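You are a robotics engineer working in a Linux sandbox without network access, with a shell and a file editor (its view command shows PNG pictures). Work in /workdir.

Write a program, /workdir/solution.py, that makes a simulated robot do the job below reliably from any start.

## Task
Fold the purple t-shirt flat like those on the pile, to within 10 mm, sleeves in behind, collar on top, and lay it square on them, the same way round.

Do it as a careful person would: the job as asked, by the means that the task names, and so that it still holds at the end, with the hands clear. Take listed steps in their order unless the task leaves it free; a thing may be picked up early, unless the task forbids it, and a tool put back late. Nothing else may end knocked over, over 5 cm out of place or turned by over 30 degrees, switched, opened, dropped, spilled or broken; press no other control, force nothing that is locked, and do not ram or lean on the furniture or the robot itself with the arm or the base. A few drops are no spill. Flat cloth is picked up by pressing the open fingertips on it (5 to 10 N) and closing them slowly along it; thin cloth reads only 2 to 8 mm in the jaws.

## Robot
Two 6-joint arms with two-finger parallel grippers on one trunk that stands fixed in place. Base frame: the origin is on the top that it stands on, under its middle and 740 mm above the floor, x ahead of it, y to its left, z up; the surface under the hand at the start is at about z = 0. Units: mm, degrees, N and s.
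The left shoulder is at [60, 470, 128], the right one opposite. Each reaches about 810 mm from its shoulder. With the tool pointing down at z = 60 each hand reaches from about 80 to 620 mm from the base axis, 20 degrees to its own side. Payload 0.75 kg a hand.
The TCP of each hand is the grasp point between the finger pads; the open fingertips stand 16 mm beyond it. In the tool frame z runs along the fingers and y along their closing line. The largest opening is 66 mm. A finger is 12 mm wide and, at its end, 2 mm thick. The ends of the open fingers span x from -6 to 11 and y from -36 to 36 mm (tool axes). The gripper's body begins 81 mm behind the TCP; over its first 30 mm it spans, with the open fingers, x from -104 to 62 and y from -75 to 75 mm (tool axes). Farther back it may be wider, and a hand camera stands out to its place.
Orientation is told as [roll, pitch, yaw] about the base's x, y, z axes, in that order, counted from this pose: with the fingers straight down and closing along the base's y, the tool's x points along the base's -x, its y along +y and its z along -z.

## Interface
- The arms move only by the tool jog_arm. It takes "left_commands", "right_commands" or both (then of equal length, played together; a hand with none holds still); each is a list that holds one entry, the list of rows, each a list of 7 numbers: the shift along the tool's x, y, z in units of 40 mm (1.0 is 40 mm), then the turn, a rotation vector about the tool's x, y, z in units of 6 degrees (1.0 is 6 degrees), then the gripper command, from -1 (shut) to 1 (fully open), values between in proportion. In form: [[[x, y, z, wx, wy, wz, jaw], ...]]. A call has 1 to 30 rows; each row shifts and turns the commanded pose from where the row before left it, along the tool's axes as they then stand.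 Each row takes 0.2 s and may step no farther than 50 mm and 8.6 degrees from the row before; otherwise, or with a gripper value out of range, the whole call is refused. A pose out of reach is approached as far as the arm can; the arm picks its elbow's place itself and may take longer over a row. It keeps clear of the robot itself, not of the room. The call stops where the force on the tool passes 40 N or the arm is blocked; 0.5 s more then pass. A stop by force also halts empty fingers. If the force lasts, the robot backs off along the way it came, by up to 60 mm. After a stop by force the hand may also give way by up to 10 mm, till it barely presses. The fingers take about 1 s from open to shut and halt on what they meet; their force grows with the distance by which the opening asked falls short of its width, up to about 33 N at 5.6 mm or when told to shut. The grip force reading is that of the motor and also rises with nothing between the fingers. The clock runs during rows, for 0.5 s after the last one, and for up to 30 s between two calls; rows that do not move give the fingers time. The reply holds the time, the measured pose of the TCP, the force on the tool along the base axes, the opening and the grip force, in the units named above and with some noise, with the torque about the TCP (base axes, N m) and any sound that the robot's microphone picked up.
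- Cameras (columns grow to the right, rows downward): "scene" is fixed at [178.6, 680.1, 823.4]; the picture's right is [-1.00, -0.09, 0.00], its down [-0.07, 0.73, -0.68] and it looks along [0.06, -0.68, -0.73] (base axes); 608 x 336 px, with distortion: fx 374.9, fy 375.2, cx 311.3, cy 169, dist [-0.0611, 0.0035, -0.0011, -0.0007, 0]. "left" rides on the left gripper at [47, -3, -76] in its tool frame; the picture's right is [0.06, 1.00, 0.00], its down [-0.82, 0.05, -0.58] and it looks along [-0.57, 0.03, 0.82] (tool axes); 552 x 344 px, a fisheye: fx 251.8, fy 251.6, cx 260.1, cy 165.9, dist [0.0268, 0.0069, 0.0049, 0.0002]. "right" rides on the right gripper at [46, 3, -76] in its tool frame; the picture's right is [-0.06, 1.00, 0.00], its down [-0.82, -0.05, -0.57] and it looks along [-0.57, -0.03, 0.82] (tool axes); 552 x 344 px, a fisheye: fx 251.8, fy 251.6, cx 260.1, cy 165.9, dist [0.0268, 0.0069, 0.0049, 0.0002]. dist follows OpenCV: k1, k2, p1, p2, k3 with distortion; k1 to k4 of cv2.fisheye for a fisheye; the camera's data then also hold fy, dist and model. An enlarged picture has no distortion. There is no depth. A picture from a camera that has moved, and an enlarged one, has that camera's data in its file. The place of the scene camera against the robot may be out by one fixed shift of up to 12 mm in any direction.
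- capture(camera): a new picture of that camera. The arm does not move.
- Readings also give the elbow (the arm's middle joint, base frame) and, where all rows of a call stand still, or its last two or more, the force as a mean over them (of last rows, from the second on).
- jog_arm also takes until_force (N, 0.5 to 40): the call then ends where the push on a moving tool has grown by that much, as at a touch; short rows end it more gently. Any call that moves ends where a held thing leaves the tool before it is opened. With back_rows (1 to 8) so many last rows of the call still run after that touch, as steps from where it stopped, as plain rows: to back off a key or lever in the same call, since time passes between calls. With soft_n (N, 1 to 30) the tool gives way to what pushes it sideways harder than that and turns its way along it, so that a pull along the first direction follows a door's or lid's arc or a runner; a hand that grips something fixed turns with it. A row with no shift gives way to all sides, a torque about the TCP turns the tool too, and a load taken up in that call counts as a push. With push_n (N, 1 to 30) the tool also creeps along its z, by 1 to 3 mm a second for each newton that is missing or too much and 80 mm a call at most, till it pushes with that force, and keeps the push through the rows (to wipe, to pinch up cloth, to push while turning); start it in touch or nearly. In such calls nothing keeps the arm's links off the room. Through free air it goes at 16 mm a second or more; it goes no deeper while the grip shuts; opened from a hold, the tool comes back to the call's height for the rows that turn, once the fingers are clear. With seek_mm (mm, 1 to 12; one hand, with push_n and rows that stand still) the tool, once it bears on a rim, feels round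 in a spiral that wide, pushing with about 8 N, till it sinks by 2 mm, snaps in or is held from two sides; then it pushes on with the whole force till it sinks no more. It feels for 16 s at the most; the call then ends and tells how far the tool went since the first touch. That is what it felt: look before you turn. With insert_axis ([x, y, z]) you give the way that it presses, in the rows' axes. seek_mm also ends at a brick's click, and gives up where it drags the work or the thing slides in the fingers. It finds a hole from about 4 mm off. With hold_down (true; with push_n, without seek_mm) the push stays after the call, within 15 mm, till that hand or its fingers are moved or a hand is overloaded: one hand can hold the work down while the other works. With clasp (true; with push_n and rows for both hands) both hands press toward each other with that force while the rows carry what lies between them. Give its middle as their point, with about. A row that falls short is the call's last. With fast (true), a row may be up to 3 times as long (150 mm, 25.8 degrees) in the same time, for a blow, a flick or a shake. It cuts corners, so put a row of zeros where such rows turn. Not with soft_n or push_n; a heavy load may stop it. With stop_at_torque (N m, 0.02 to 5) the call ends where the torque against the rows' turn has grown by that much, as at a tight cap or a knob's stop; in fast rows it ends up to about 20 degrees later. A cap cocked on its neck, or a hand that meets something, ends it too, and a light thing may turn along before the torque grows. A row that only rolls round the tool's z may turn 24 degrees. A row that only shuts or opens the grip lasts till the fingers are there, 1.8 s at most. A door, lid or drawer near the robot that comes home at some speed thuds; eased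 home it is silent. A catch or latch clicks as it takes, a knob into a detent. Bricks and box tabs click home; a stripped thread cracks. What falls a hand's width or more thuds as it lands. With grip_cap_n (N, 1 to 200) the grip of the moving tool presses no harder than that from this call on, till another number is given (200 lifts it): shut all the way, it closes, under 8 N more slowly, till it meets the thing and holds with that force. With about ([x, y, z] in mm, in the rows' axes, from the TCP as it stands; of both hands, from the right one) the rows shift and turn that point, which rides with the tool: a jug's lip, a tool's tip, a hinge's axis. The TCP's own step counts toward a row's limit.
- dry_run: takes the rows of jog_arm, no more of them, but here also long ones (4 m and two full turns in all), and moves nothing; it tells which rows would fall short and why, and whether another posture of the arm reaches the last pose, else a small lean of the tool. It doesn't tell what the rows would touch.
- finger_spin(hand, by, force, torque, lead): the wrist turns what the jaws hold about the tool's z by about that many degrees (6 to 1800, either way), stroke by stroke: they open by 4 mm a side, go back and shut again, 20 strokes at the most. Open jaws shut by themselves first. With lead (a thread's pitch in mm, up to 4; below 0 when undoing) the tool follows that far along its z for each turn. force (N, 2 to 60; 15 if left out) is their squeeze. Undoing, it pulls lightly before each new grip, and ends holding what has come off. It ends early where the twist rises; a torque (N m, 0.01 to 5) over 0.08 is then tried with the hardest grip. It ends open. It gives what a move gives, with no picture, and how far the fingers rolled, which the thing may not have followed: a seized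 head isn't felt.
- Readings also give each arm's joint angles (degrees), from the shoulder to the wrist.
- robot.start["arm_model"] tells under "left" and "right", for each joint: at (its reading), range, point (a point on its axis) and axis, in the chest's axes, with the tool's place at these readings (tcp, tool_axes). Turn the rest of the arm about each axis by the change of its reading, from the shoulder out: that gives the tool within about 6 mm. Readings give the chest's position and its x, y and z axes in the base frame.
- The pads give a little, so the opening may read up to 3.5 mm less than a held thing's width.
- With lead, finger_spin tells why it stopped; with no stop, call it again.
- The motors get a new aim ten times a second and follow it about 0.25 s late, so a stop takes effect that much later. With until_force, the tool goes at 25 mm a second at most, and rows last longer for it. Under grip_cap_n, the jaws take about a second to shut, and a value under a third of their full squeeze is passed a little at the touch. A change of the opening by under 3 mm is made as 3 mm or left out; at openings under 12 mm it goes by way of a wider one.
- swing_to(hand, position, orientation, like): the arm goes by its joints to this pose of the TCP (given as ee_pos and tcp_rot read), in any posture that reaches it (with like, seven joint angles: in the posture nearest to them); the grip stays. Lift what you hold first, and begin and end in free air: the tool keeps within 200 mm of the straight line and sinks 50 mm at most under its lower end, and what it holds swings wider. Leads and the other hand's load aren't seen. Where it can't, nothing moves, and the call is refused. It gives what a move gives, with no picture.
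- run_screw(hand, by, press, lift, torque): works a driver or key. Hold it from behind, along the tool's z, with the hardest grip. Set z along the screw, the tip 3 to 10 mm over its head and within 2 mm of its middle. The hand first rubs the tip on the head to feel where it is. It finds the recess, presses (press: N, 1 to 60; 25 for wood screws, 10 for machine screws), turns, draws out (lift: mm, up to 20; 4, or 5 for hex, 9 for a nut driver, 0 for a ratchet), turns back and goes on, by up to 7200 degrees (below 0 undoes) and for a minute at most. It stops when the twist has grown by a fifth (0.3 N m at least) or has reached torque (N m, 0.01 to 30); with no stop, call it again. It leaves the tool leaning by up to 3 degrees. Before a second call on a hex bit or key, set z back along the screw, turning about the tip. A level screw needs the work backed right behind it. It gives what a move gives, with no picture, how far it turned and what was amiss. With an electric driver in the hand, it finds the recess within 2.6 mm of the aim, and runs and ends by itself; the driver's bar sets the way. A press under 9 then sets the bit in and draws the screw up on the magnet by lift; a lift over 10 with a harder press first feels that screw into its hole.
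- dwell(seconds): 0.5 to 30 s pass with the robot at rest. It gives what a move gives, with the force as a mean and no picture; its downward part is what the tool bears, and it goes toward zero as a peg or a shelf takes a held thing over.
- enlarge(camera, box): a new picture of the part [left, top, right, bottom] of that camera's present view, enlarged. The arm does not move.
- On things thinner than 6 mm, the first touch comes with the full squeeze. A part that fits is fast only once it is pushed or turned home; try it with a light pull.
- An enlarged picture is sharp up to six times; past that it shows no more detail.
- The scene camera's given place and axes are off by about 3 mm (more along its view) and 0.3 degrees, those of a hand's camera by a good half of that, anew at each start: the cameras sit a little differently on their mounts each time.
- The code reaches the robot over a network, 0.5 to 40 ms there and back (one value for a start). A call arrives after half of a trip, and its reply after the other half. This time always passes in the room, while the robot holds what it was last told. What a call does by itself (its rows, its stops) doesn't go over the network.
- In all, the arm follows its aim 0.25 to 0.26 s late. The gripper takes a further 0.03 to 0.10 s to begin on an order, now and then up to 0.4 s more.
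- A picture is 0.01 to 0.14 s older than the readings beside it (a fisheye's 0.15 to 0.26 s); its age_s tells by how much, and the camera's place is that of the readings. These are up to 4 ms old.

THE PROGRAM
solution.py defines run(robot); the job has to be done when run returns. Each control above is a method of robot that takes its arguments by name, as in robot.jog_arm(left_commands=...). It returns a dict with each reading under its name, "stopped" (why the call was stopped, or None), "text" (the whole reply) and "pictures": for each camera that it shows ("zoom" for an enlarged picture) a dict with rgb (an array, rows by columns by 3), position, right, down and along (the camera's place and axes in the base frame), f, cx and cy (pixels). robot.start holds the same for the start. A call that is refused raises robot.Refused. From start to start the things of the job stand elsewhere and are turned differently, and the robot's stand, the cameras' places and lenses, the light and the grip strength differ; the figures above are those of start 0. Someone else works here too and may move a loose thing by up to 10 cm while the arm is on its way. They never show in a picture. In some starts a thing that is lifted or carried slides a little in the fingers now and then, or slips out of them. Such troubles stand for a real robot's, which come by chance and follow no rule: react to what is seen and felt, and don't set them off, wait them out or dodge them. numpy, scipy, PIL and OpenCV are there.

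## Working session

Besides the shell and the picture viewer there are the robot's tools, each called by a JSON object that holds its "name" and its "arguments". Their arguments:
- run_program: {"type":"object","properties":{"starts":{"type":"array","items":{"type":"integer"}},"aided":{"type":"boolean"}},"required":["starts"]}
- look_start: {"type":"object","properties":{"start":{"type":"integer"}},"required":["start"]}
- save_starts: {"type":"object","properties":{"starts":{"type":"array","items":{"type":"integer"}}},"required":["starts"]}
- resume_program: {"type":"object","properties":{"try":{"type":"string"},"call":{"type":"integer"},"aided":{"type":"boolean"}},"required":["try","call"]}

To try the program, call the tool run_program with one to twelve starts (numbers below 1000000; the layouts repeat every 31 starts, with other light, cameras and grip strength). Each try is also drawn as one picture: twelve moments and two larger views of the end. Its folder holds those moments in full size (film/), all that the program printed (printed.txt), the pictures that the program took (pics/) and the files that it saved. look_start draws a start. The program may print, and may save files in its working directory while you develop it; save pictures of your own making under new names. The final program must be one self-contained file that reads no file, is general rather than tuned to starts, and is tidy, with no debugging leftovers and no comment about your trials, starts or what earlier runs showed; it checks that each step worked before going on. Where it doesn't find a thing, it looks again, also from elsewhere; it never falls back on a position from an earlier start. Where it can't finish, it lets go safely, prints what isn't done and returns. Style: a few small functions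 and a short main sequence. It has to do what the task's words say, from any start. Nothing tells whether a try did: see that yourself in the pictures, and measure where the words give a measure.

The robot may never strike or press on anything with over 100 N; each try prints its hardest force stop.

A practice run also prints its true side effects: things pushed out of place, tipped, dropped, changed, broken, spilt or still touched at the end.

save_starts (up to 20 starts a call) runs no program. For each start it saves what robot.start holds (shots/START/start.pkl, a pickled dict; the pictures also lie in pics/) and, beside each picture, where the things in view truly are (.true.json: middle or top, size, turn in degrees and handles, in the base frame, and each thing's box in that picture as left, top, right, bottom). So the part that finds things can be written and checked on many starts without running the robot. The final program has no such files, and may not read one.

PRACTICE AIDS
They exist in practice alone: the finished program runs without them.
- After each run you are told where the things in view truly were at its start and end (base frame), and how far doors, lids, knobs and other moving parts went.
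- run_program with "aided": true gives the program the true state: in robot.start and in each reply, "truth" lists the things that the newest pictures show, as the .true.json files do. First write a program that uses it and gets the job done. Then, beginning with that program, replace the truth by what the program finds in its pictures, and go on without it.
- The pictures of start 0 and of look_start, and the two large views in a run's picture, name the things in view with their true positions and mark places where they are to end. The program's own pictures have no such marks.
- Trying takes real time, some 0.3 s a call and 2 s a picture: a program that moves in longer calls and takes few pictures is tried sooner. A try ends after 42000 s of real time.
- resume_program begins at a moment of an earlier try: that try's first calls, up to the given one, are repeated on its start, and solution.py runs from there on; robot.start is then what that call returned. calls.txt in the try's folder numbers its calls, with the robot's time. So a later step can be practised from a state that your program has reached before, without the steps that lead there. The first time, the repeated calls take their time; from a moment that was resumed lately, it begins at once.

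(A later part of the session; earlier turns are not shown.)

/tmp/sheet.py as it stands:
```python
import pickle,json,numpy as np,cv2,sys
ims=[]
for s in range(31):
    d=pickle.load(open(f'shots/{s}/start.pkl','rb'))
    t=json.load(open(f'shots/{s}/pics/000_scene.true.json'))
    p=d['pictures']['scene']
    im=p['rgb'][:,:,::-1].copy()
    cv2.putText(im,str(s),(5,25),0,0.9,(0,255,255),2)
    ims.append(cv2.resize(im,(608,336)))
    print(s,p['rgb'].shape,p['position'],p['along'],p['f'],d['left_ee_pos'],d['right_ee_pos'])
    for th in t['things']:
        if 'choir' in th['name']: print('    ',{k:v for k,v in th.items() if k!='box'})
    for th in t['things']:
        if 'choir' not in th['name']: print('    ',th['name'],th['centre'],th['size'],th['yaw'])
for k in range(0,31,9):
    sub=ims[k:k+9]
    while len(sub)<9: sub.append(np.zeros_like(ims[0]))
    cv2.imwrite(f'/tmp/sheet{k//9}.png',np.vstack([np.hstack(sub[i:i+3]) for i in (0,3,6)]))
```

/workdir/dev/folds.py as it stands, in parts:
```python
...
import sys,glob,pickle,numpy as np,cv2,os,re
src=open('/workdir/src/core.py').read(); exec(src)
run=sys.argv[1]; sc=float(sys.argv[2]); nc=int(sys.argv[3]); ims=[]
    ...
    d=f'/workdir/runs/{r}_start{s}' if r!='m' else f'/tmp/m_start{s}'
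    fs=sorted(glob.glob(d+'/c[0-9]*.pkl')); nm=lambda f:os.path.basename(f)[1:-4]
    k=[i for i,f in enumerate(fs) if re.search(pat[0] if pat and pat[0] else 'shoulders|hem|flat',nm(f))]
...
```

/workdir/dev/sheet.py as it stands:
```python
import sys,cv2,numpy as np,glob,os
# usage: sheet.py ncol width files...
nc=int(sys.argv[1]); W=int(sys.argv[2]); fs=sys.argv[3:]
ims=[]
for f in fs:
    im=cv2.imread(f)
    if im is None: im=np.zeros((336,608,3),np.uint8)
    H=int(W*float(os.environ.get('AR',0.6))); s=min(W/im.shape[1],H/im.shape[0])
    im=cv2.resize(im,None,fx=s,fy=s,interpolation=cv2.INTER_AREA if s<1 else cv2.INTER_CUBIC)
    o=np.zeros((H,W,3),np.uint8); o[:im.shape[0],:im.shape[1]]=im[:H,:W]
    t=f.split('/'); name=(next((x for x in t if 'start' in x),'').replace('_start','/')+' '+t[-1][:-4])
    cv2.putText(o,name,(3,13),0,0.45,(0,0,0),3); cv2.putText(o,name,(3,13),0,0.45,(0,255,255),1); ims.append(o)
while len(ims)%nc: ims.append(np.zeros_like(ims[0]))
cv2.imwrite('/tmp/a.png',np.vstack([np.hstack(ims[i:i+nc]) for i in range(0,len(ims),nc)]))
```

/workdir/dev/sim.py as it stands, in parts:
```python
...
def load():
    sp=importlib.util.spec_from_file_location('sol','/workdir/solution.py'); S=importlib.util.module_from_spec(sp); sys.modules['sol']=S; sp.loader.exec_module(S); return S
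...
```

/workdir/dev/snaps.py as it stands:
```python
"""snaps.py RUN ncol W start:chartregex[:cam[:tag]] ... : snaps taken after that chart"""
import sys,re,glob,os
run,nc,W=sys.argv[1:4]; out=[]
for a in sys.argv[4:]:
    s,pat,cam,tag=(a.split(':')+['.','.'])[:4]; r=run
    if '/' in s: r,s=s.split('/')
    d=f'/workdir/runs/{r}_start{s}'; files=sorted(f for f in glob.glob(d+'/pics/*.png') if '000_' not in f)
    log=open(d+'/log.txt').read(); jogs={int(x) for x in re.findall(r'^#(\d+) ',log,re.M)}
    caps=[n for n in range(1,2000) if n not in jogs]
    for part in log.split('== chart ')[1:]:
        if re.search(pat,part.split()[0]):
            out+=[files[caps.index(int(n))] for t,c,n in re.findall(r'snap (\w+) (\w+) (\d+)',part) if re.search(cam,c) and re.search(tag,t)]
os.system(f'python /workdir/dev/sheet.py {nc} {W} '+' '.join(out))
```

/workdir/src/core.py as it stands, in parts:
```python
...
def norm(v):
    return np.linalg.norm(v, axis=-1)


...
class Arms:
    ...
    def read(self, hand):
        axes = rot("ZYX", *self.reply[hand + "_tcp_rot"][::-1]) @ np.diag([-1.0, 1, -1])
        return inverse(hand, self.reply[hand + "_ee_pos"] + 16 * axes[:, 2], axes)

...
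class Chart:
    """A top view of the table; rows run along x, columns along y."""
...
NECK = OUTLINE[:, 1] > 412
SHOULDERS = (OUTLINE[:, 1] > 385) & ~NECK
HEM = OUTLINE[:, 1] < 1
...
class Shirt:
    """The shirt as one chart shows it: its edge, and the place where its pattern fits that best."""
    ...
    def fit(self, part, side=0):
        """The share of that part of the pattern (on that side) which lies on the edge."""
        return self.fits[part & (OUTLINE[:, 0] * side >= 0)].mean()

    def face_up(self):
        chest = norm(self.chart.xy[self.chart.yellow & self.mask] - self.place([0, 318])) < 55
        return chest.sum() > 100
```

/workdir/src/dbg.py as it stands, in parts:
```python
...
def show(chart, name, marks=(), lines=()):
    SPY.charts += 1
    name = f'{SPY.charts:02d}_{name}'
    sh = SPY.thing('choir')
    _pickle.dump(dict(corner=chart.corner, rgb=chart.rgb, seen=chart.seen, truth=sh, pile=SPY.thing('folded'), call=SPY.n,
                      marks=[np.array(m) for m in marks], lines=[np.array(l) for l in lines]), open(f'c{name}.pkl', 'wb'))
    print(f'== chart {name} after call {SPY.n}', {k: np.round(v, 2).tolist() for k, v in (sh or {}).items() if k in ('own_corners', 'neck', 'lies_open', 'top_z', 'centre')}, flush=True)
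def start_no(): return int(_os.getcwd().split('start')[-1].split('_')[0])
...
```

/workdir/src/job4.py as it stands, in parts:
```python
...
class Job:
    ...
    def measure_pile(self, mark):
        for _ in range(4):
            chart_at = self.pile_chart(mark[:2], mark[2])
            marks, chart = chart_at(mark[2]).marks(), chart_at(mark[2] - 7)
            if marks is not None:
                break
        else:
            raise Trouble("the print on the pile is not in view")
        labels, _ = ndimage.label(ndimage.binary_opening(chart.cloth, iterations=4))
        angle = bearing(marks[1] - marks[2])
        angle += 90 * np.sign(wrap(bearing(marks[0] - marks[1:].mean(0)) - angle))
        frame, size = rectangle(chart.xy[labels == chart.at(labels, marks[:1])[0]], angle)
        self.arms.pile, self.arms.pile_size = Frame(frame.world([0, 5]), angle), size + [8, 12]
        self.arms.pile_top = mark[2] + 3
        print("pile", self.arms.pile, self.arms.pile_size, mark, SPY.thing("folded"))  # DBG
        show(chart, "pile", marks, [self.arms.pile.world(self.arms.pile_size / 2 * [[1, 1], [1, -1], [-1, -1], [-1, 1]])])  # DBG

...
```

{"name": "run_program", "arguments": {"starts": [0,1,9,12,20,27,6,14,24,26,28,30], "aided": true}}

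```text
start 0: the program ran to its end; ended at 544 s after 301 calls; force stops 0; side effects: none; picture: runs/011_start0/film.png
truly, at the start (base frame, mm): purple choir t-shirt middle [145.0, 159.0, 30.0], its own corners (two of the hem, then the upper outer ends) [[108.0, 162.0, 2.0], [103.0, 220.0, 2.0], [94.0, 180.0, 23.0], [178.0, 168.0, 1.0]], the middle of its top edge [162.0, 229.0, 3.0], 21% lying open; music book middle [557.0, -403.0, 24.0], turned -1.0 degrees; music book middle [558.0, -403.0, 8.0], turned -1.0 degrees; stock box middle [630.0, 500.0, 28.0], turned -95.0 degrees; folded purple t-shirt middle [180.0, -184.0, 52.0], turned -77.0 degrees; folded purple t-shirt middle [180.0, -181.0, 31.0], turned -76.0 degrees; folded purple t-shirt middle [187.0, -183.0, 10.0], turned -78.0 degrees; pencil middle [645.0, 680.0, 3.0], turned -60.0 degrees
truly, at the end (base frame, mm): purple choir t-shirt middle [177.0, -197.0, 77.0], its own corners (two of the hem, then the upper outer ends) [[251.0, -162.0, 72.0], [295.0, -229.0, 67.0], [199.0, -166.0, 96.0], [178.0, -171.0, 75.0]], the middle of its top edge [287.0, -183.0, 64.0], 28% lying open; music book middle [557.0, -403.0, 24.0], turned -1.0 degrees; music book middle [558.0, -403.0, 8.0], turned -1.0 degrees; folded purple t-shirt middle [180.0, -184.0, 52.0], turned -77.0 degrees; stock box middle [630.0, 500.0, 28.0], turned -95.0 degrees; folded purple t-shirt middle [179.0, -181.0, 31.0], turned -76.0 degrees

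start 1: the program ran to its end; ended at 412 s after 225 calls; force stops 0; side effects: none; picture: runs/011_start1/film.png
truly, at the start (base frame, mm): purple choir t-shirt middle [141.0, 184.0, 30.0], its own corners (two of the hem, then the upper outer ends) [[106.0, 194.0, 2.0], [114.0, 253.0, 2.0], [96.0, 215.0, 23.0], [175.0, 185.0, 1.0]], the middle of its top edge [173.0, 249.0, 3.0], 21% lying open; music book middle [557.0, -403.0, 24.0], turned -1.0 degrees; music book middle [558.0, -403.0, 8.0], turned -1.0 degrees; folded purple t-shirt middle [259.0, -279.0, 52.0], turned -94.0 degrees; folded purple t-shirt middle [258.0, -281.0, 31.0], turned -92.0 degrees; folded purple t-shirt middle [263.0, -289.0, 10.0], turned -95.0 degrees
truly, at the end (base frame, mm): purple choir t-shirt middle [375.0, 214.0, 10.0], its own corners (two of the hem, then the upper outer ends) [[417.0, -59.0, 3.0], [257.0, 123.0, 16.0], [446.0, 397.0, 17.0], [245.0, 120.0, 1.0]], the middle of its top edge [339.0, 362.0, 2.0], 41% lying open; folded purple t-shirt middle [259.0, -279.0, 52.0], turned -94.0 degrees; folded purple t-shirt middle [258.0, -281.0, 31.0], turned -92.0 degrees; folded purple t-shirt middle [263.0, -289.0, 10.0], turned -95.0 degrees; music book middle [557.0, -403.0, 24.0], turned -1.0 degrees; music book middle [558.0, -403.0, 8.0], turned -1.0 degrees

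start 9: the program ran to its end; ended at 522 s after 272 calls; force stops 0; side effects: none; picture: runs/011_start9/film.png
truly, at the start (base frame, mm): purple choir t-shirt middle [184.0, 132.0, 30.0], its own corners (two of the hem, then the upper outer ends) [[151.0, 149.0, 2.0], [169.0, 205.0, 2.0], [145.0, 171.0, 23.0], [218.0, 127.0, 1.0]], the middle of its top edge [226.0, 190.0, 3.0], 21% lying open; music book middle [557.0, -453.0, 24.0], turned -1.0 degrees; music book middle [558.0, -453.0, 8.0], turned -1.0 degrees; folded purple t-shirt middle [185.0, -191.0, 52.0], turned -74.0 degrees; folded purple t-shirt middle [184.0, -191.0, 31.0], turned -73.0 degrees; folded purple t-shirt middle [192.0, -192.0, 10.0], turned -75.0 degrees
truly, at the end (base frame, mm): purple choir t-shirt middle [304.0, 190.0, 11.0], its own corners (two of the hem, then the upper outer ends) [[489.0, 162.0, 18.0], [502.0, 143.0, 22.0], [218.0, 236.0, 12.0], [223.0, 205.0, 38.0]], the middle of its top edge [121.0, 226.0, 2.0], 42% lying open; music book middle [557.0, -453.0, 24.0], turned -1.0 degrees; music book middle [558.0, -453.0, 8.0], turned -1.0 degrees; folded purple t-shirt middle [185.0, -191.0, 52.0], turned -74.0 degrees; folded purple t-shirt middle [184.0, -191.0, 31.0], turned -73.0 degrees; stock box middle [630.0, 450.0, 28.0], turned -95.0 degrees; folded purple t-shirt middle [192.0, -192.0, 10.0], turned -75.0 degrees

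start 12: the program ran to its end; ended at 445 s after 244 calls; force stops 0; side effects: none; picture: runs/011_start12/film.png
truly, at the start (base frame, mm): purple choir t-shirt middle [107.0, 166.0, 30.0], its own corners (two of the hem, then the upper outer ends) [[80.0, 190.0, 2.0], [111.0, 240.0, 2.0], [79.0, 213.0, 23.0], [139.0, 153.0, 1.0]], the middle of its top edge [163.0, 211.0, 3.0], 21% lying open; music book middle [557.0, -403.0, 24.0], turned -1.0 degrees; music book middle [558.0, -403.0, 8.0], turned -1.0 degrees; folded purple t-shirt middle [257.0, -259.0, 52.0], turned -67.0 degrees; folded purple t-shirt middle [256.0, -263.0, 31.0], turned -66.0 degrees; folded purple t-shirt middle [264.0, -264.0, 10.0], turned -69.0 degrees; stock box middle [630.0, 500.0, 28.0], turned -95.0 degrees
truly, at the end (base frame, mm): purple choir t-shirt middle [341.0, 266.0, 20.0], its own corners (two of the hem, then the upper outer ends) [[355.0, 236.0, 4.0], [297.0, 141.0, 17.0], [373.0, 77.0, 6.0], [338.0, 267.0, 13.0]], the middle of its top edge [345.0, 245.0, 2.0], 28% lying open; folded purple t-shirt middle [257.0, -259.0, 52.0], turned -67.0 degrees; folded purple t-shirt middle [256.0, -263.0, 31.0], turned -66.0 degrees; folded purple t-shirt middle [264.0, -264.0, 10.0], turned -69.0 degrees; music book middle [557.0, -403.0, 24.0], turned -1.0 degrees; music book middle [558.0, -403.0, 8.0], turned -1.0 degrees; stock box middle [630.0, 500.0, 28.0], turned -95.0 degrees

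start 20: the program ran to its end; ended at 377 s after 210 calls; force stops 0; side effects: none; picture: runs/011_start20/film.png
truly, at the start (base frame, mm): purple choir t-shirt middle [210.0, 163.0, 30.0], its own corners (two of the hem, then the upper outer ends) [[174.0, 170.0, 2.0], [176.0, 229.0, 2.0], [162.0, 190.0, 23.0], [244.0, 168.0, 1.0]], the middle of its top edge [235.0, 231.0, 3.0], 21% lying open; music book middle [557.0, -353.0, 24.0], turned -1.0 degrees; music book middle [558.0, -353.0, 8.0], turned -1.0 degrees; folded purple t-shirt middle [186.0, -159.0, 52.0], turned -82.0 degrees; folded purple t-shirt middle [186.0, -154.0, 31.0], turned -81.0 degrees; folded purple t-shirt middle [193.0, -159.0, 10.0], turned -83.0 degrees
truly, at the end (base frame, mm): purple choir t-shirt middle [202.0, -166.0, 73.0], its own corners (two of the hem, then the upper outer ends) [[262.0, -85.0, 64.0], [254.0, -247.0, 42.0], [309.0, -194.0, 52.0], [237.0, -173.0, 73.0]], the middle of its top edge [307.0, -124.0, 43.0], 33% lying open; music book middle [557.0, -353.0, 24.0], turned -1.0 degrees; music book middle [558.0, -353.0, 8.0], turned -1.0 degrees; stock box middle [630.0, 550.0, 28.0], turned -95.0 degrees; folded purple t-shirt middle [186.0, -159.0, 52.0], turned -82.0 degrees

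start 27: the program ran to its end; ended at 416 s after 224 calls; force stops 0; side effects: none; picture: runs/011_start27/film.png
truly, at the start (base frame, mm): purple choir t-shirt middle [181.0, 65.0, 30.0], its own corners (two of the hem, then the upper outer ends) [[151.0, 86.0, 2.0], [177.0, 139.0, 2.0], [148.0, 109.0, 23.0], [214.0, 56.0, 1.0]], the middle of its top edge [232.0, 117.0, 3.0], 21% lying open; music book middle [557.0, -503.0, 24.0], turned -1.0 degrees; music book middle [558.0, -503.0, 8.0], turned -1.0 degrees; folded purple t-shirt middle [205.0, -221.0, 52.0], turned -72.0 degrees; folded purple t-shirt middle [204.0, -221.0, 31.0], turned -71.0 degrees; folded purple t-shirt middle [212.0, -223.0, 10.0], turned -74.0 degrees; stock box middle [630.0, 400.0, 28.0], turned -95.0 degrees
truly, at the end (base frame, mm): purple choir t-shirt middle [245.0, -226.0, 85.0], its own corners (two of the hem, then the upper outer ends) [[323.0, -163.0, 56.0], [277.0, -209.0, 66.0], [306.0, -228.0, 72.0], [310.0, -228.0, 63.0]], the middle of its top edge [329.0, -201.0, 62.0], 22% lying open; music book middle [557.0, -503.0, 24.0], turned -1.0 degrees; folded purple t-shirt middle [205.0, -221.0, 52.0], turned -72.0 degrees; music book middle [558.0, -503.0, 8.0], turned -1.0 degrees; folded purple t-shirt middle [204.0, -221.0, 31.0], turned -71.0 degrees; folded purple t-shirt middle [212.0, -223.0, 10.0], turned -74.0 degrees; stock box middle [630.0, 400.0, 28.0], turned -95.0 degrees

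start 6: the program ran to its end; ended at 398 s after 205 calls; force stops 0; side effects: none; picture: runs/011_start6/film.png
truly, at the start (base frame, mm): purple choir t-shirt middle [191.0, 147.0, 30.0], its own corners (two of the hem, then the upper outer ends) [[156.0, 157.0, 2.0], [163.0, 216.0, 2.0], [146.0, 177.0, 23.0], [225.0, 149.0, 1.0]], the middle of its top edge [222.0, 212.0, 3.0], 21% lying open; music book middle [557.0, -403.0, 24.0], turned -1.0 degrees; music book middle [558.0, -403.0, 8.0], turned -1.0 degrees; folded purple t-shirt middle [226.0, -258.0, 52.0], turned -105.0 degrees; folded purple t-shirt middle [224.0, -262.0, 31.0], turned -104.0 degrees; folded purple t-shirt middle [228.0, -267.0, 10.0], turned -107.0 degrees
truly, at the end (base frame, mm): purple choir t-shirt middle [301.0, 173.0, 4.0], its own corners (two of the hem, then the upper outer ends) [[566.0, 254.0, 12.0], [460.0, -31.0, 4.0], [124.0, -28.0, 3.0], [288.0, 421.0, 17.0]], the middle of its top edge [138.0, 218.0, 2.0], 92% lying open; folded purple t-shirt middle [226.0, -258.0, 52.0], turned -105.0 degrees; folded purple t-shirt middle [224.0, -262.0, 31.0], turned -104.0 degrees; folded purple t-shirt middle [228.0, -267.0, 10.0], turned -107.0 degrees; music book middle [557.0, -403.0, 24.0], turned -1.0 degrees; music book middle [558.0, -403.0, 8.0], turned -1.0 degrees

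start 14: the program ran to its end; ended at 441 s after 227 calls; force stops 0; side effects: none; picture: runs/011_start14/film.png
truly, at the start (base frame, mm): purple choir t-shirt middle [158.0, 104.0, 30.0], its own corners (two of the hem, then the upper outer ends) [[126.0, 122.0, 2.0], [146.0, 177.0, 2.0], [120.0, 144.0, 23.0], [191.0, 98.0, 1.0]], the middle of its top edge [203.0, 160.0, 3.0], 21% lying open; music book middle [507.0, -453.0, 24.0], turned -1.0 degrees; music book middle [508.0, -453.0, 8.0], turned -1.0 degrees; folded purple t-shirt middle [127.0, -220.0, 52.0], turned -65.0 degrees; stock box middle [580.0, 450.0, 28.0], turned -95.0 degrees; folded purple t-shirt middle [126.0, -226.0, 31.0], turned -64.0 degrees; folded purple t-shirt middle [134.0, -227.0, 10.0], turned -67.0 degrees
truly, at the end (base frame, mm): purple choir t-shirt middle [372.0, 211.0, 10.0], its own corners (two of the hem, then the upper outer ends) [[445.0, -12.0, 9.0], [241.0, 31.0, 16.0], [234.0, 361.0, 3.0], [473.0, 176.0, 10.0]], the middle of its top edge [421.0, 411.0, 17.0], 57% lying open; music book middle [507.0, -453.0, 24.0], turned -1.0 degrees; music book middle [508.0, -453.0, 8.0], turned -1.0 degrees; folded purple t-shirt middle [127.0, -220.0, 52.0], turned -65.0 degrees; folded purple t-shirt middle [126.0, -226.0, 31.0], turned -64.0 degrees; folded purple t-shirt middle [134.0, -227.0, 10.0], turned -67.0 degrees

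start 24: the program ran to its end; ended at 399 s after 204 calls; force stops 0; side effects: choir tee is still touched; picture: runs/011_start24/film.png
truly, at the start (base frame, mm): purple choir t-shirt middle [117.0, 142.0, 30.0], its own corners (two of the hem, then the upper outer ends) [[82.0, 153.0, 2.0], [90.0, 211.0, 2.0], [72.0, 173.0, 23.0], [151.0, 142.0, 1.0]], the middle of its top edge [149.0, 206.0, 3.0], 21% lying open; music book middle [557.0, -403.0, 24.0], turned -1.0 degrees; music book middle [558.0, -403.0, 8.0], turned -1.0 degrees; folded purple t-shirt middle [111.0, -255.0, 52.0], turned -93.0 degrees; stock box middle [630.0, 500.0, 28.0], turned -95.0 degrees; folded purple t-shirt middle [109.0, -257.0, 31.0], turned -91.0 degrees; folded purple t-shirt middle [115.0, -264.0, 10.0], turned -94.0 degrees
truly, at the end (base frame, mm): purple choir t-shirt middle [333.0, -407.0, 73.0], its own corners (two of the hem, then the upper outer ends) [[416.0, -249.0, 5.0], [372.0, -277.0, 23.0], [348.0, -534.0, 149.0], [372.0, -303.0, 33.0]], the middle of its top edge [267.0, -465.0, 183.0], 27% lying open; folded purple t-shirt middle [157.0, -232.0, 52.0], turned -75.0 degrees; folded purple t-shirt middle [156.0, -253.0, 31.0], turned -91.0 degrees; folded purple t-shirt middle [159.0, -261.0, 10.0], turned -93.0 degrees; music book middle [557.0, -403.0, 24.0], turned -1.0 degrees; music book middle [558.0, -403.0, 8.0], turned -1.0 degrees

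start 26: the program ran to its end; ended at 440 s after 243 calls; force stops 0; side effects: none; picture: runs/011_start26/film.png
truly, at the start (base frame, mm): purple choir t-shirt middle [203.0, 141.0, 30.0], its own corners (two of the hem, then the upper outer ends) [[166.0, 146.0, 2.0], [164.0, 204.0, 2.0], [153.0, 164.0, 23.0], [236.0, 148.0, 1.0]], the middle of its top edge [223.0, 211.0, 3.0], 21% lying open; music book middle [557.0, -403.0, 24.0], turned -1.0 degrees; music book middle [558.0, -403.0, 8.0], turned -1.0 degrees; folded purple t-shirt middle [226.0, -190.0, 52.0], turned -109.0 degrees; stock box middle [630.0, 500.0, 28.0], turned -95.0 degrees; folded purple t-shirt middle [223.0, -191.0, 31.0], turned -108.0 degrees; folded purple t-shirt middle [227.0, -197.0, 10.0], turned -110.0 degrees; pencil middle [645.0, 680.0, 3.0], turned -60.0 degrees
truly, at the end (base frame, mm): purple choir t-shirt middle [244.0, -181.0, 74.0], its own corners (two of the hem, then the upper outer ends) [[353.0, -147.0, 24.0], [272.0, -304.0, 64.0], [267.0, -202.0, 81.0], [326.0, -201.0, 71.0]], the middle of its top edge [333.0, -239.0, 58.0], 31% lying open; music book middle [557.0, -403.0, 24.0], turned -1.0 degrees; music book middle [558.0, -403.0, 8.0], turned -1.0 degrees; folded purple t-shirt middle [226.0, -190.0, 52.0], turned -109.0 degrees; folded purple t-shirt middle [223.0, -191.0, 31.0], turned -108.0 degrees; folded purple t-shirt middle [227.0, -197.0, 10.0], turned -110.0 degrees; stock box middle [630.0, 500.0, 28.0], turned -95.0 degrees

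start 28: the program ran to its end; ended at 393 s after 213 calls; force stops 0; side effects: none; picture: runs/011_start28/film.png
truly, at the start (base frame, mm): purple choir t-shirt middle [106.0, 138.0, 30.0], its own corners (two of the hem, then the upper outer ends) [[72.0, 151.0, 2.0], [84.0, 209.0, 2.0], [64.0, 172.0, 23.0], [140.0, 137.0, 1.0]], the middle of its top edge [143.0, 200.0, 3.0], 21% lying open; music book middle [557.0, -403.0, 24.0], turned -1.0 degrees; music book middle [558.0, -403.0, 8.0], turned -1.0 degrees; folded purple t-shirt middle [121.0, -220.0, 52.0], turned -81.0 degrees; stock box middle [630.0, 500.0, 28.0], turned -95.0 degrees; folded purple t-shirt middle [121.0, -215.0, 31.0], turned -79.0 degrees; folded purple t-shirt middle [128.0, -220.0, 10.0], turned -82.0 degrees
truly, at the end (base frame, mm): purple choir t-shirt middle [113.0, -234.0, 73.0], its own corners (two of the hem, then the upper outer ends) [[199.0, -123.0, 76.0], [220.0, -306.0, 43.0], [152.0, -219.0, 78.0], [157.0, -245.0, 70.0]], the middle of its top edge [218.0, -206.0, 71.0], 30% lying open; music book middle [557.0, -403.0, 24.0], turned -1.0 degrees; music book middle [558.0, -403.0, 8.0], turned -1.0 degrees; folded purple t-shirt middle [120.0, -220.0, 52.0], turned -81.0 degrees; folded purple t-shirt middle [121.0, -215.0, 31.0], turned -79.0 degrees; stock box middle [630.0, 500.0, 28.0], turned -95.0 degrees; folded purple t-shirt middle [128.0, -220.0, 10.0], turned -82.0 degrees

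start 30: the program ran to its end; ended at 431 s after 226 calls; force stops 0; side effects: none; picture: runs/011_start30/film.png
truly, at the start (base frame, mm): purple choir t-shirt middle [198.0, 214.0, 30.0], its own corners (two of the hem, then the upper outer ends) [[170.0, 238.0, 2.0], [200.0, 288.0, 2.0], [169.0, 260.0, 23.0], [230.0, 201.0, 1.0]], the middle of its top edge [253.0, 261.0, 3.0], 21% lying open; music book middle [557.0, -353.0, 24.0], turned -1.0 degrees; music book middle [558.0, -353.0, 8.0], turned -1.0 degrees; folded purple t-shirt middle [129.0, -209.0, 52.0], turned -76.0 degrees; folded purple t-shirt middle [129.0, -207.0, 31.0], turned -75.0 degrees; folded purple t-shirt middle [136.0, -209.0, 10.0], turned -77.0 degrees
truly, at the end (base frame, mm): purple choir t-shirt middle [171.0, -209.0, 82.0], its own corners (two of the hem, then the upper outer ends) [[235.0, -144.0, 30.0], [219.0, -146.0, 71.0], [203.0, -222.0, 72.0], [198.0, -228.0, 68.0]], the middle of its top edge [252.0, -213.0, 51.0], 23% lying open; music book middle [557.0, -353.0, 24.0], turned -1.0 degrees; folded purple t-shirt middle [129.0, -209.0, 52.0], turned -76.0 degrees; music book middle [558.0, -353.0, 8.0], turned -1.0 degrees; folded purple t-shirt middle [129.0, -207.0, 31.0], turned -75.0 degrees; stock box middle [630.0, 550.0, 28.0], turned -95.0 degrees; folded purple t-shirt middle [136.0, -209.0, 10.0], turned -77.0 degrees
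```

```bash
cd /workdir/runs; for s in 0 1 9 12 20 27 6 14 24 26 28 30; do echo "$s: $(ls 011_start$s | grep '^c[0-9]' | sed 's/^c//; s/.pkl//' | tail -n +3 | tr '\n' ' ') $(grep -o 'TROUBLE.*\|Trouble: .*\|thick here.*' 011_start$s/log.txt | cut -c1-90 | tr '\n' ';')"; done; cd ../dev; NOT=1 ROW=1 python charts.py 011 0.3 9 20,640,-160,580 0:loos\|corners\|should\|hem\|fail 1:loos\|corners\|should\|hem\|fail 9:loos\|corners\|should\|hem\|fail 12:loos\|corners\|should\|hem\|fail 6:loos\|corners\|should\|hem\|fail 14:loos\|corners\|should\|hem\|fail
```

```text
0: 03_loosen 04_rope 05_corners 06_shoulders 07_rope 08_corners 09_rope 10_corners 11_rope 12_corners 13_shoulders 14_sleeve 15_corner 16_sleeve 17_corner 18_half 19_pile 20_end  
1: 03_loosen 04_rope 05_corners 06_rope 07_corners 08_rope 09_corners 10_loosen 11_rope 12_corners 13_rope 14_corners  Trouble: the shirt did not come flat;
9: 03_loosen 04_rope 05_corners 06_rope 07_corners 08_rope 09_corners 10_shoulders 11_shoulders 12_sleeve 13_corner 14_sleeve 15_corner 16_failed 17_failed 18_pile 19_failed 20_pile 21_failed  TROUBLE the cloth is not in the jaws;TROUBLE the cloth is not in the jaws;TROUBLE the cloth is out of reach;TROUBLE the cloth is out of reach;
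12: 03_loosen 04_rope 05_corners 06_shoulders 07_shoulders 08_shoulders 09_sleeve 10_corner 11_sleeve 12_corner 13_half 14_pile 15_failed 16_pile 17_failed  TROUBLE the cloth is not in the jaws;TROUBLE the cloth is not in the jaws;
20: 03_loosen 04_rope 05_corners 06_shoulders 07_sleeve 08_corner 09_sleeve 10_corner 11_failed 12_half 13_pile 14_end  TROUBLE the cloth is not in the jaws;
27: 03_loosen 04_rope 05_corners 06_rope 07_corners 08_shoulders 09_sleeve 10_corner 11_sleeve 12_corner 13_half 14_pile 15_end  
6: 03_loosen 04_rope 05_corners 06_rope 07_corners 08_failed 09_rope 10_corners 11_failed 12_failed  TROUBLE a pose was out of reach;TROUBLE a pose was out of reach;TROUBLE a pose was out of reach;Trouble: the shirt did not come flat;
14: 03_loosen 04_rope 05_corners 06_rope 07_corners 08_rope 09_corners 10_loosen 11_rope 12_corners 13_rope 14_corners  Trouble: the shirt did not come flat;
24: 03_loosen 04_rope 05_corners 06_failed 07_failed 08_sleeve 09_corner 10_sleeve 11_corner 12_half 13_pile  TROUBLE a pose was out of reach;TROUBLE a pose was out of reach;TROUBLE a pose was out of reach;TROUBLE 2 stopped in row 9 (left hand): the held thing left the tool; the commanded pose i;TROUBLE 2 a pose was out of reach;Trouble: a pose was out of reach;Trouble: the shirt is not in view;
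26: 03_loosen 04_rope 05_corners 06_shoulders 07_rope 08_corners 09_shoulders 10_sleeve 11_corner 12_sleeve 13_corner 14_half 15_pile 16_end  
28: 03_loosen 04_rope 05_corners 06_failed 07_sleeve 08_corner 09_sleeve 10_failed 11_failed 12_half 13_pile 14_end  TROUBLE a pose was out of reach;TROUBLE the cloth is not in the jaws;TROUBLE the cloth is not in the jaws;
30: 03_loosen 04_rope 05_corners 06_rope 07_corners 08_failed 09_sleeve 10_corner 11_sleeve 12_corner 13_half 14_pile 15_end  TROUBLE a pose was out of reach;
```

View /tmp/a.png

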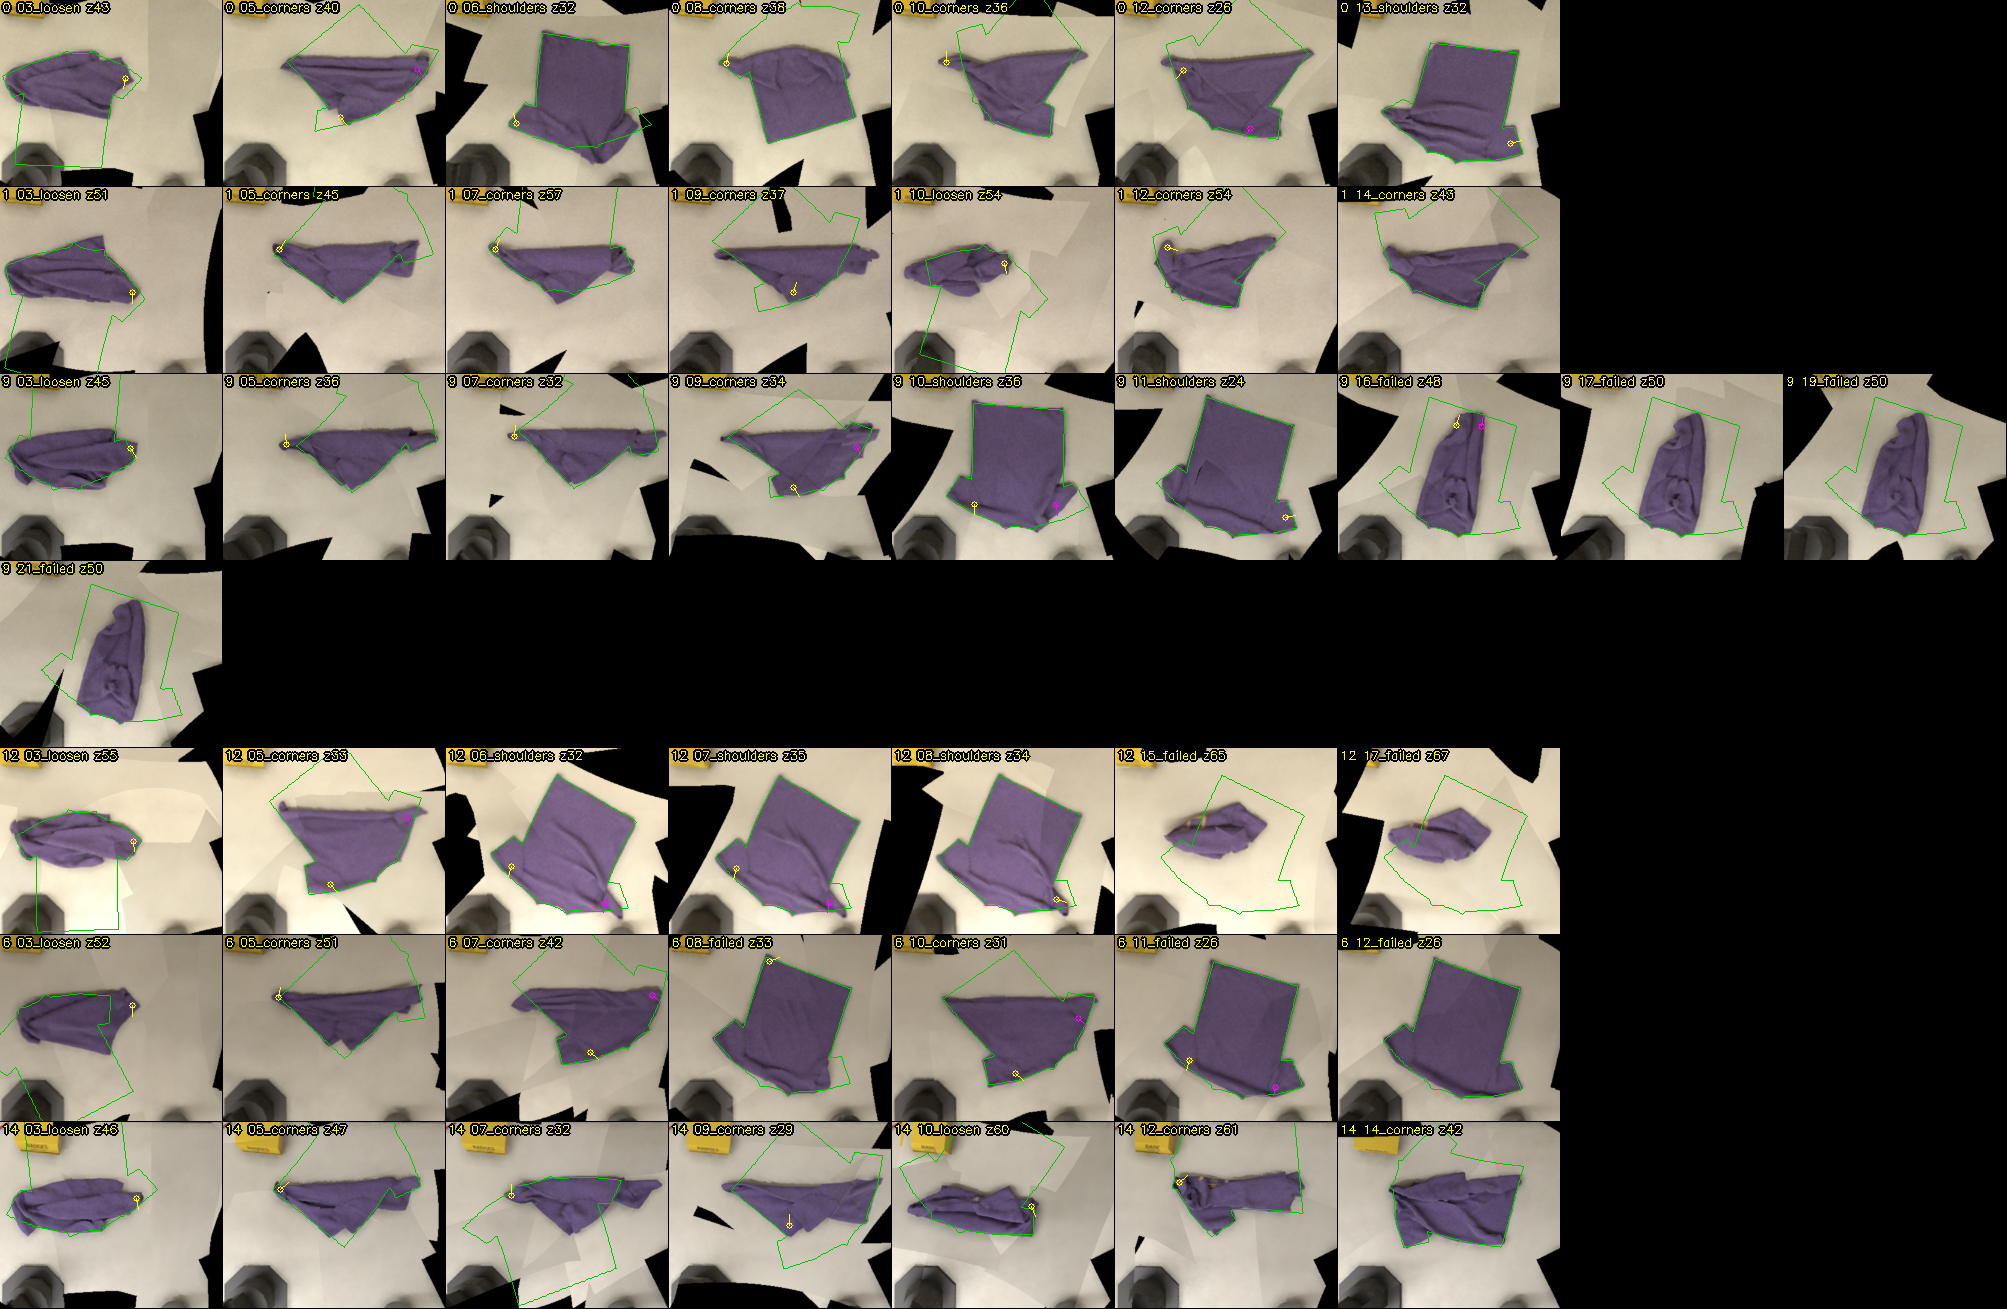

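```bash
cd /workdir/dev; python snaps.py 011 4 480 1:04_rope:scene:hang 1:06_rope:scene:hang 9:04_rope:scene:hang 9:08_rope:scene:hang 12:04_rope:scene:hang 6:04_rope:scene:hang 6:06_rope:scene:hang 14:04_rope:scene:hang; cp /tmp/a.png /tmp/b.png; python charts.py 011 0.75 4 150,520,-120,560 '1:0[4-7]' '9:0[4589]' '6:0[4-7]'
```

```text
(no output)
```

View /tmp/b.png

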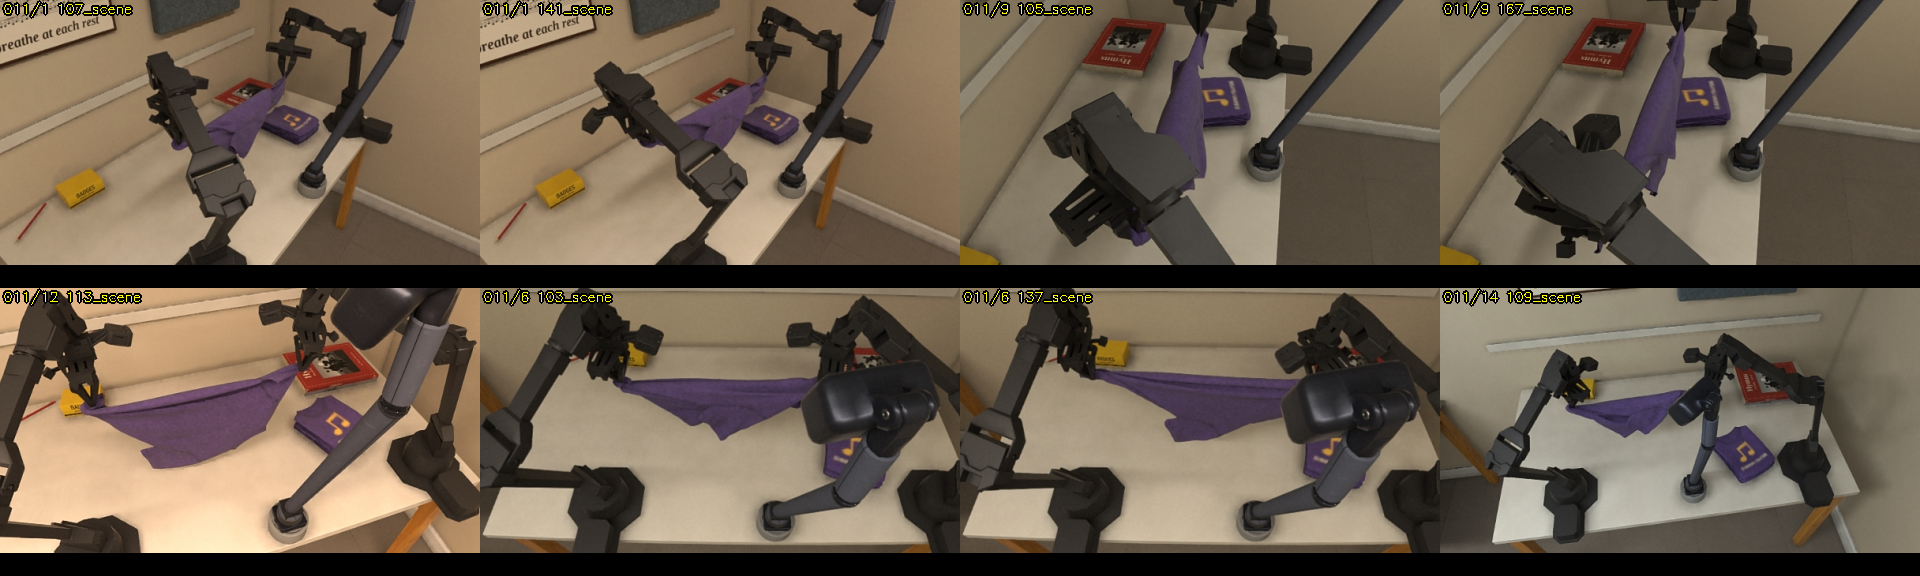

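View /tmp/a.png

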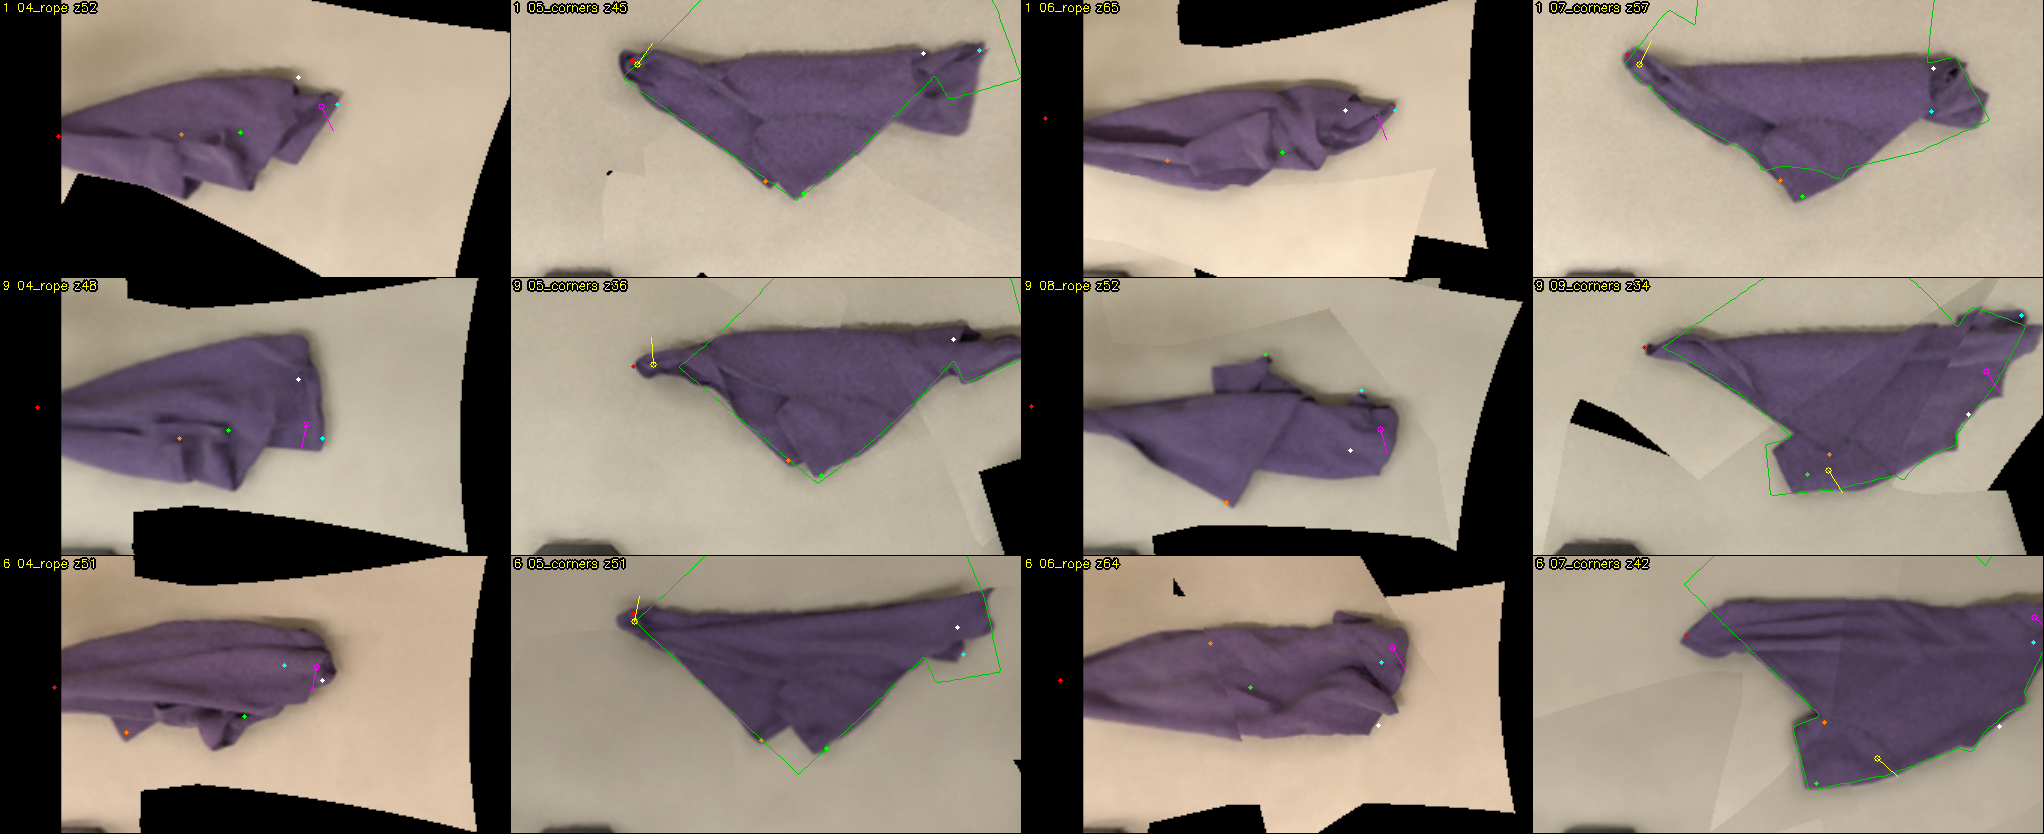

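```bash
cd /workdir/dev; cat > st1.py <<'E'
import sys,glob,pickle,re,os,numpy as np
exec(open('/workdir/src/core.py').read())
for r in sys.argv[1:]:
  for d in sorted(glob.glob(f'/workdir/runs/{r}_start*')):
    fs=sorted(glob.glob(d+'/c[0-9]*.pkl')); log=open(d+'/log.txt').read()
    for i,f in enumerate(fs):
        if 'corners' not in f: continue
        c=pickle.load(open(f,'rb')); t=c['truth']; sh=Shirt(Chart(c['corner'],c['rgb'],c['seen']))
        P=np.array(t['own_corners']+[t['neck']])[:,:2]; N=['hA','hB','cB','cA','nk']
        L=sh.edge[np.argmax(sh.edge[:,1])]; R=sh.edge[np.argmin(sh.edge[:,1])]
        nl=np.argmin(norm(P-L)); nr=np.argmin(norm(P-R))
        pre=log.split('== chart '+os.path.basename(f)[1:-4])[0]; st=re.findall(r'stretch ([\d.]+) ([\d.]+)',pre.split('== chart')[-1])
        print(d[14:].replace('_start','/'),os.path.basename(f)[1:3],'L',N[nl],int(norm(P[nl]-L)),'R',N[nr],int(norm(P[nr]-R)),'nk off %d'%(425-P[4,0]),'area %d'%(sh.area/1000),'neck %.1f sh %.1f hem %.1f'%(sh.fit(NECK),sh.fit(SHOULDERS),sh.fit(HEM)),'UP' if sh.face_up() else '', st and '%.0f/%.0f'%tuple(map(float,st[-1])))
E
python st1.py 010 011
```

```text
010/0 05 L hA 9 R nk 93 nk off 131 area 85 neck 0.7 sh 1.0 hem 0.3  520/509
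010/1 05 L hA 40 R cB 25 nk off 170 area 78 neck 1.0 sh 1.0 hem 0.0  453/439
010/12 05 L hA 65 R cB 35 nk off 128 area 75 neck 1.0 sh 0.9 hem 0.0  520/505
010/15 05 L hA 19 R cA 51 nk off 161 area 16 neck 0.6 sh 0.2 hem 0.0  520/503
010/15 08 L cB 2 R hA 7 nk off 190 area 88 neck 1.0 sh 1.0 hem 0.0 UP 520/513
010/15 10 L cB 7 R hA 10 nk off 122 area 75 neck 1.0 sh 0.8 hem 0.0 UP 500/487
010/16 06 L hB 22 R cA 78 nk off 159 area 95 neck 0.9 sh 1.0 hem 0.1 UP 520/512
010/16 08 L hB 40 R cA 5 nk off 73 area 51 neck 0.8 sh 0.5 hem 0.0  440/426
010/19 05 L hA 7 R nk 48 nk off -30 area 84 neck 0.3 sh 0.5 hem 1.0  450/430
010/19 07 L hA 9 R cB 11 nk off 160 area 81 neck 1.0 sh 1.0 hem 0.0  520/509
010/2 06 L hA 5 R cB 4 nk off 138 area 78 neck 0.7 sh 1.0 hem 0.0  520/511
010/20 05 L hA 14 R cB 32 nk off 82 area 65 neck 0.6 sh 1.0 hem 0.0  475/461
010/27 05 L hA 13 R cB 10 nk off 147 area 74 neck 1.0 sh 1.0 hem 0.0  520/513
010/7 06 L cA 27 R hB 4 nk off 206 area 80 neck 0.8 sh 0.7 hem 0.0  520/502
010/8 07 L hB 4 R cA 8 nk off 195 area 93 neck 0.9 sh 1.0 hem 0.0 UP 520/508
010/8 09 L hB 3 R cA 42 nk off 89 area 69 neck 0.7 sh 1.0 hem 0.0  492/476
010/9 05 L hA 1 R cB 8 nk off 162 area 79 neck 1.0 sh 1.0 hem 0.0  520/506
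011/0 05 L hA 9 R cB 19 nk off 68 area 65 neck 0.7 sh 1.0 hem 0.1  470/451
011/0 08 L cA 5 R hB 4 nk off 69 area 86 neck 0.0 sh 0.0 hem 1.0  500/481
011/0 10 L cA 4 R hB 2 nk off 127 area 69 neck 0.5 sh 1.0 hem 0.0  520/503
011/0 12 L cA 12 R hB 7 nk off 171 area 81 neck 1.0 sh 1.0 hem 0.0  520/506
011/1 05 L hA 13 R cB 3 nk off -24 area 54 neck 0.0 sh 0.0 hem 1.0  499/484
011/1 07 L hA 9 R cB 73 nk off -5 area 49 neck 0.4 sh 0.7 hem 0.0  520/504
011/1 09 L hA 8 R cB 23 nk off 4 area 52 neck 0.7 sh 0.5 hem 0.0  520/510
011/1 12 L nk 50 R hA 14 nk off 81 area 54 neck 0.5 sh 1.0 hem 0.0  502/487
011/1 14 L cB 41 R hA 9 nk off 86 area 55 neck 0.9 sh 0.8 hem 0.0  492/477
011/12 05 L hA 35 R cB 6 nk off 180 area 86 neck 0.9 sh 0.8 hem 0.0  463/448
011/14 05 L hA 19 R cB 13 nk off -6 area 54 neck 0.0 sh 0.0 hem 0.8  477/463
011/14 07 L hA 7 R cB 8 nk off -29 area 53 neck 0.8 sh 0.6 hem 0.0  516/498
011/14 09 L hA 7 R cB 11 nk off 30 area 57 neck 0.3 sh 0.5 hem 0.0  507/490
011/14 12 L nk 25 R hB 11 nk off -29 area 51 neck 0.4 sh 0.5 hem 0.2  396/379
011/14 14 L nk 6 R hA 16 nk off 4 area 81 neck 0.1 sh 0.5 hem 0.8  471/457
011/20 05 L hA 17 R cB 19 nk off 182 area 92 neck 0.8 sh 1.0 hem 0.2  479/465
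011/24 05 L hA 49 R cB 4 nk off 185 area 88 neck 1.0 sh 1.0 hem 0.2  451/436
011/26 05 L hA 6 R cB 46 nk off 116 area 83 neck 1.0 sh 1.0 hem 0.2  482/462
011/26 08 L cA 11 R hB 32 nk off 158 area 73 neck 0.9 sh 1.0 hem 0.0  502/485
011/27 05 L hA 12 R cB 6 nk off 29 area 52 neck 0.3 sh 0.5 hem 0.0  474/458
011/27 07 L hA 6 R cB 7 nk off 178 area 86 neck 0.8 sh 1.0 hem 0.0  520/503
011/28 05 L hA 41 R cB 9 nk off 177 area 85 neck 1.0 sh 1.0 hem 0.0  459/445
011/30 05 L hA 17 R cB 7 nk off 49 area 54 neck 0.8 sh 0.7 hem 0.0  463/447
011/30 07 L hA 5 R cB 9 nk off 185 area 97 neck 0.9 sh 1.0 hem 0.1  520/511
011/6 05 L hA 22 R nk 45 nk off 0 area 53 neck 0.0 sh 0.0 hem 0.7  463/445
011/6 07 L hA 10 R cB 49 nk off 131 area 76 neck 1.0 sh 1.0 hem 0.0  520/504
011/6 10 L hA 5 R cB 10 nk off 192 area 92 neck 1.0 sh 1.0 hem 0.1  511/496
011/9 05 L hA 5 R cB 5 nk off -14 area 51 neck 0.0 sh 0.0 hem 0.7  491/477
011/9 07 L hA 7 R cB 9 nk off -18 area 50 neck 0.0 sh 0.0 hem 0.7  520/511
011/9 09 L hA 7 R cB 31 nk off 87 area 65 neck 0.8 sh 1.0 hem 0.1  500/486
```

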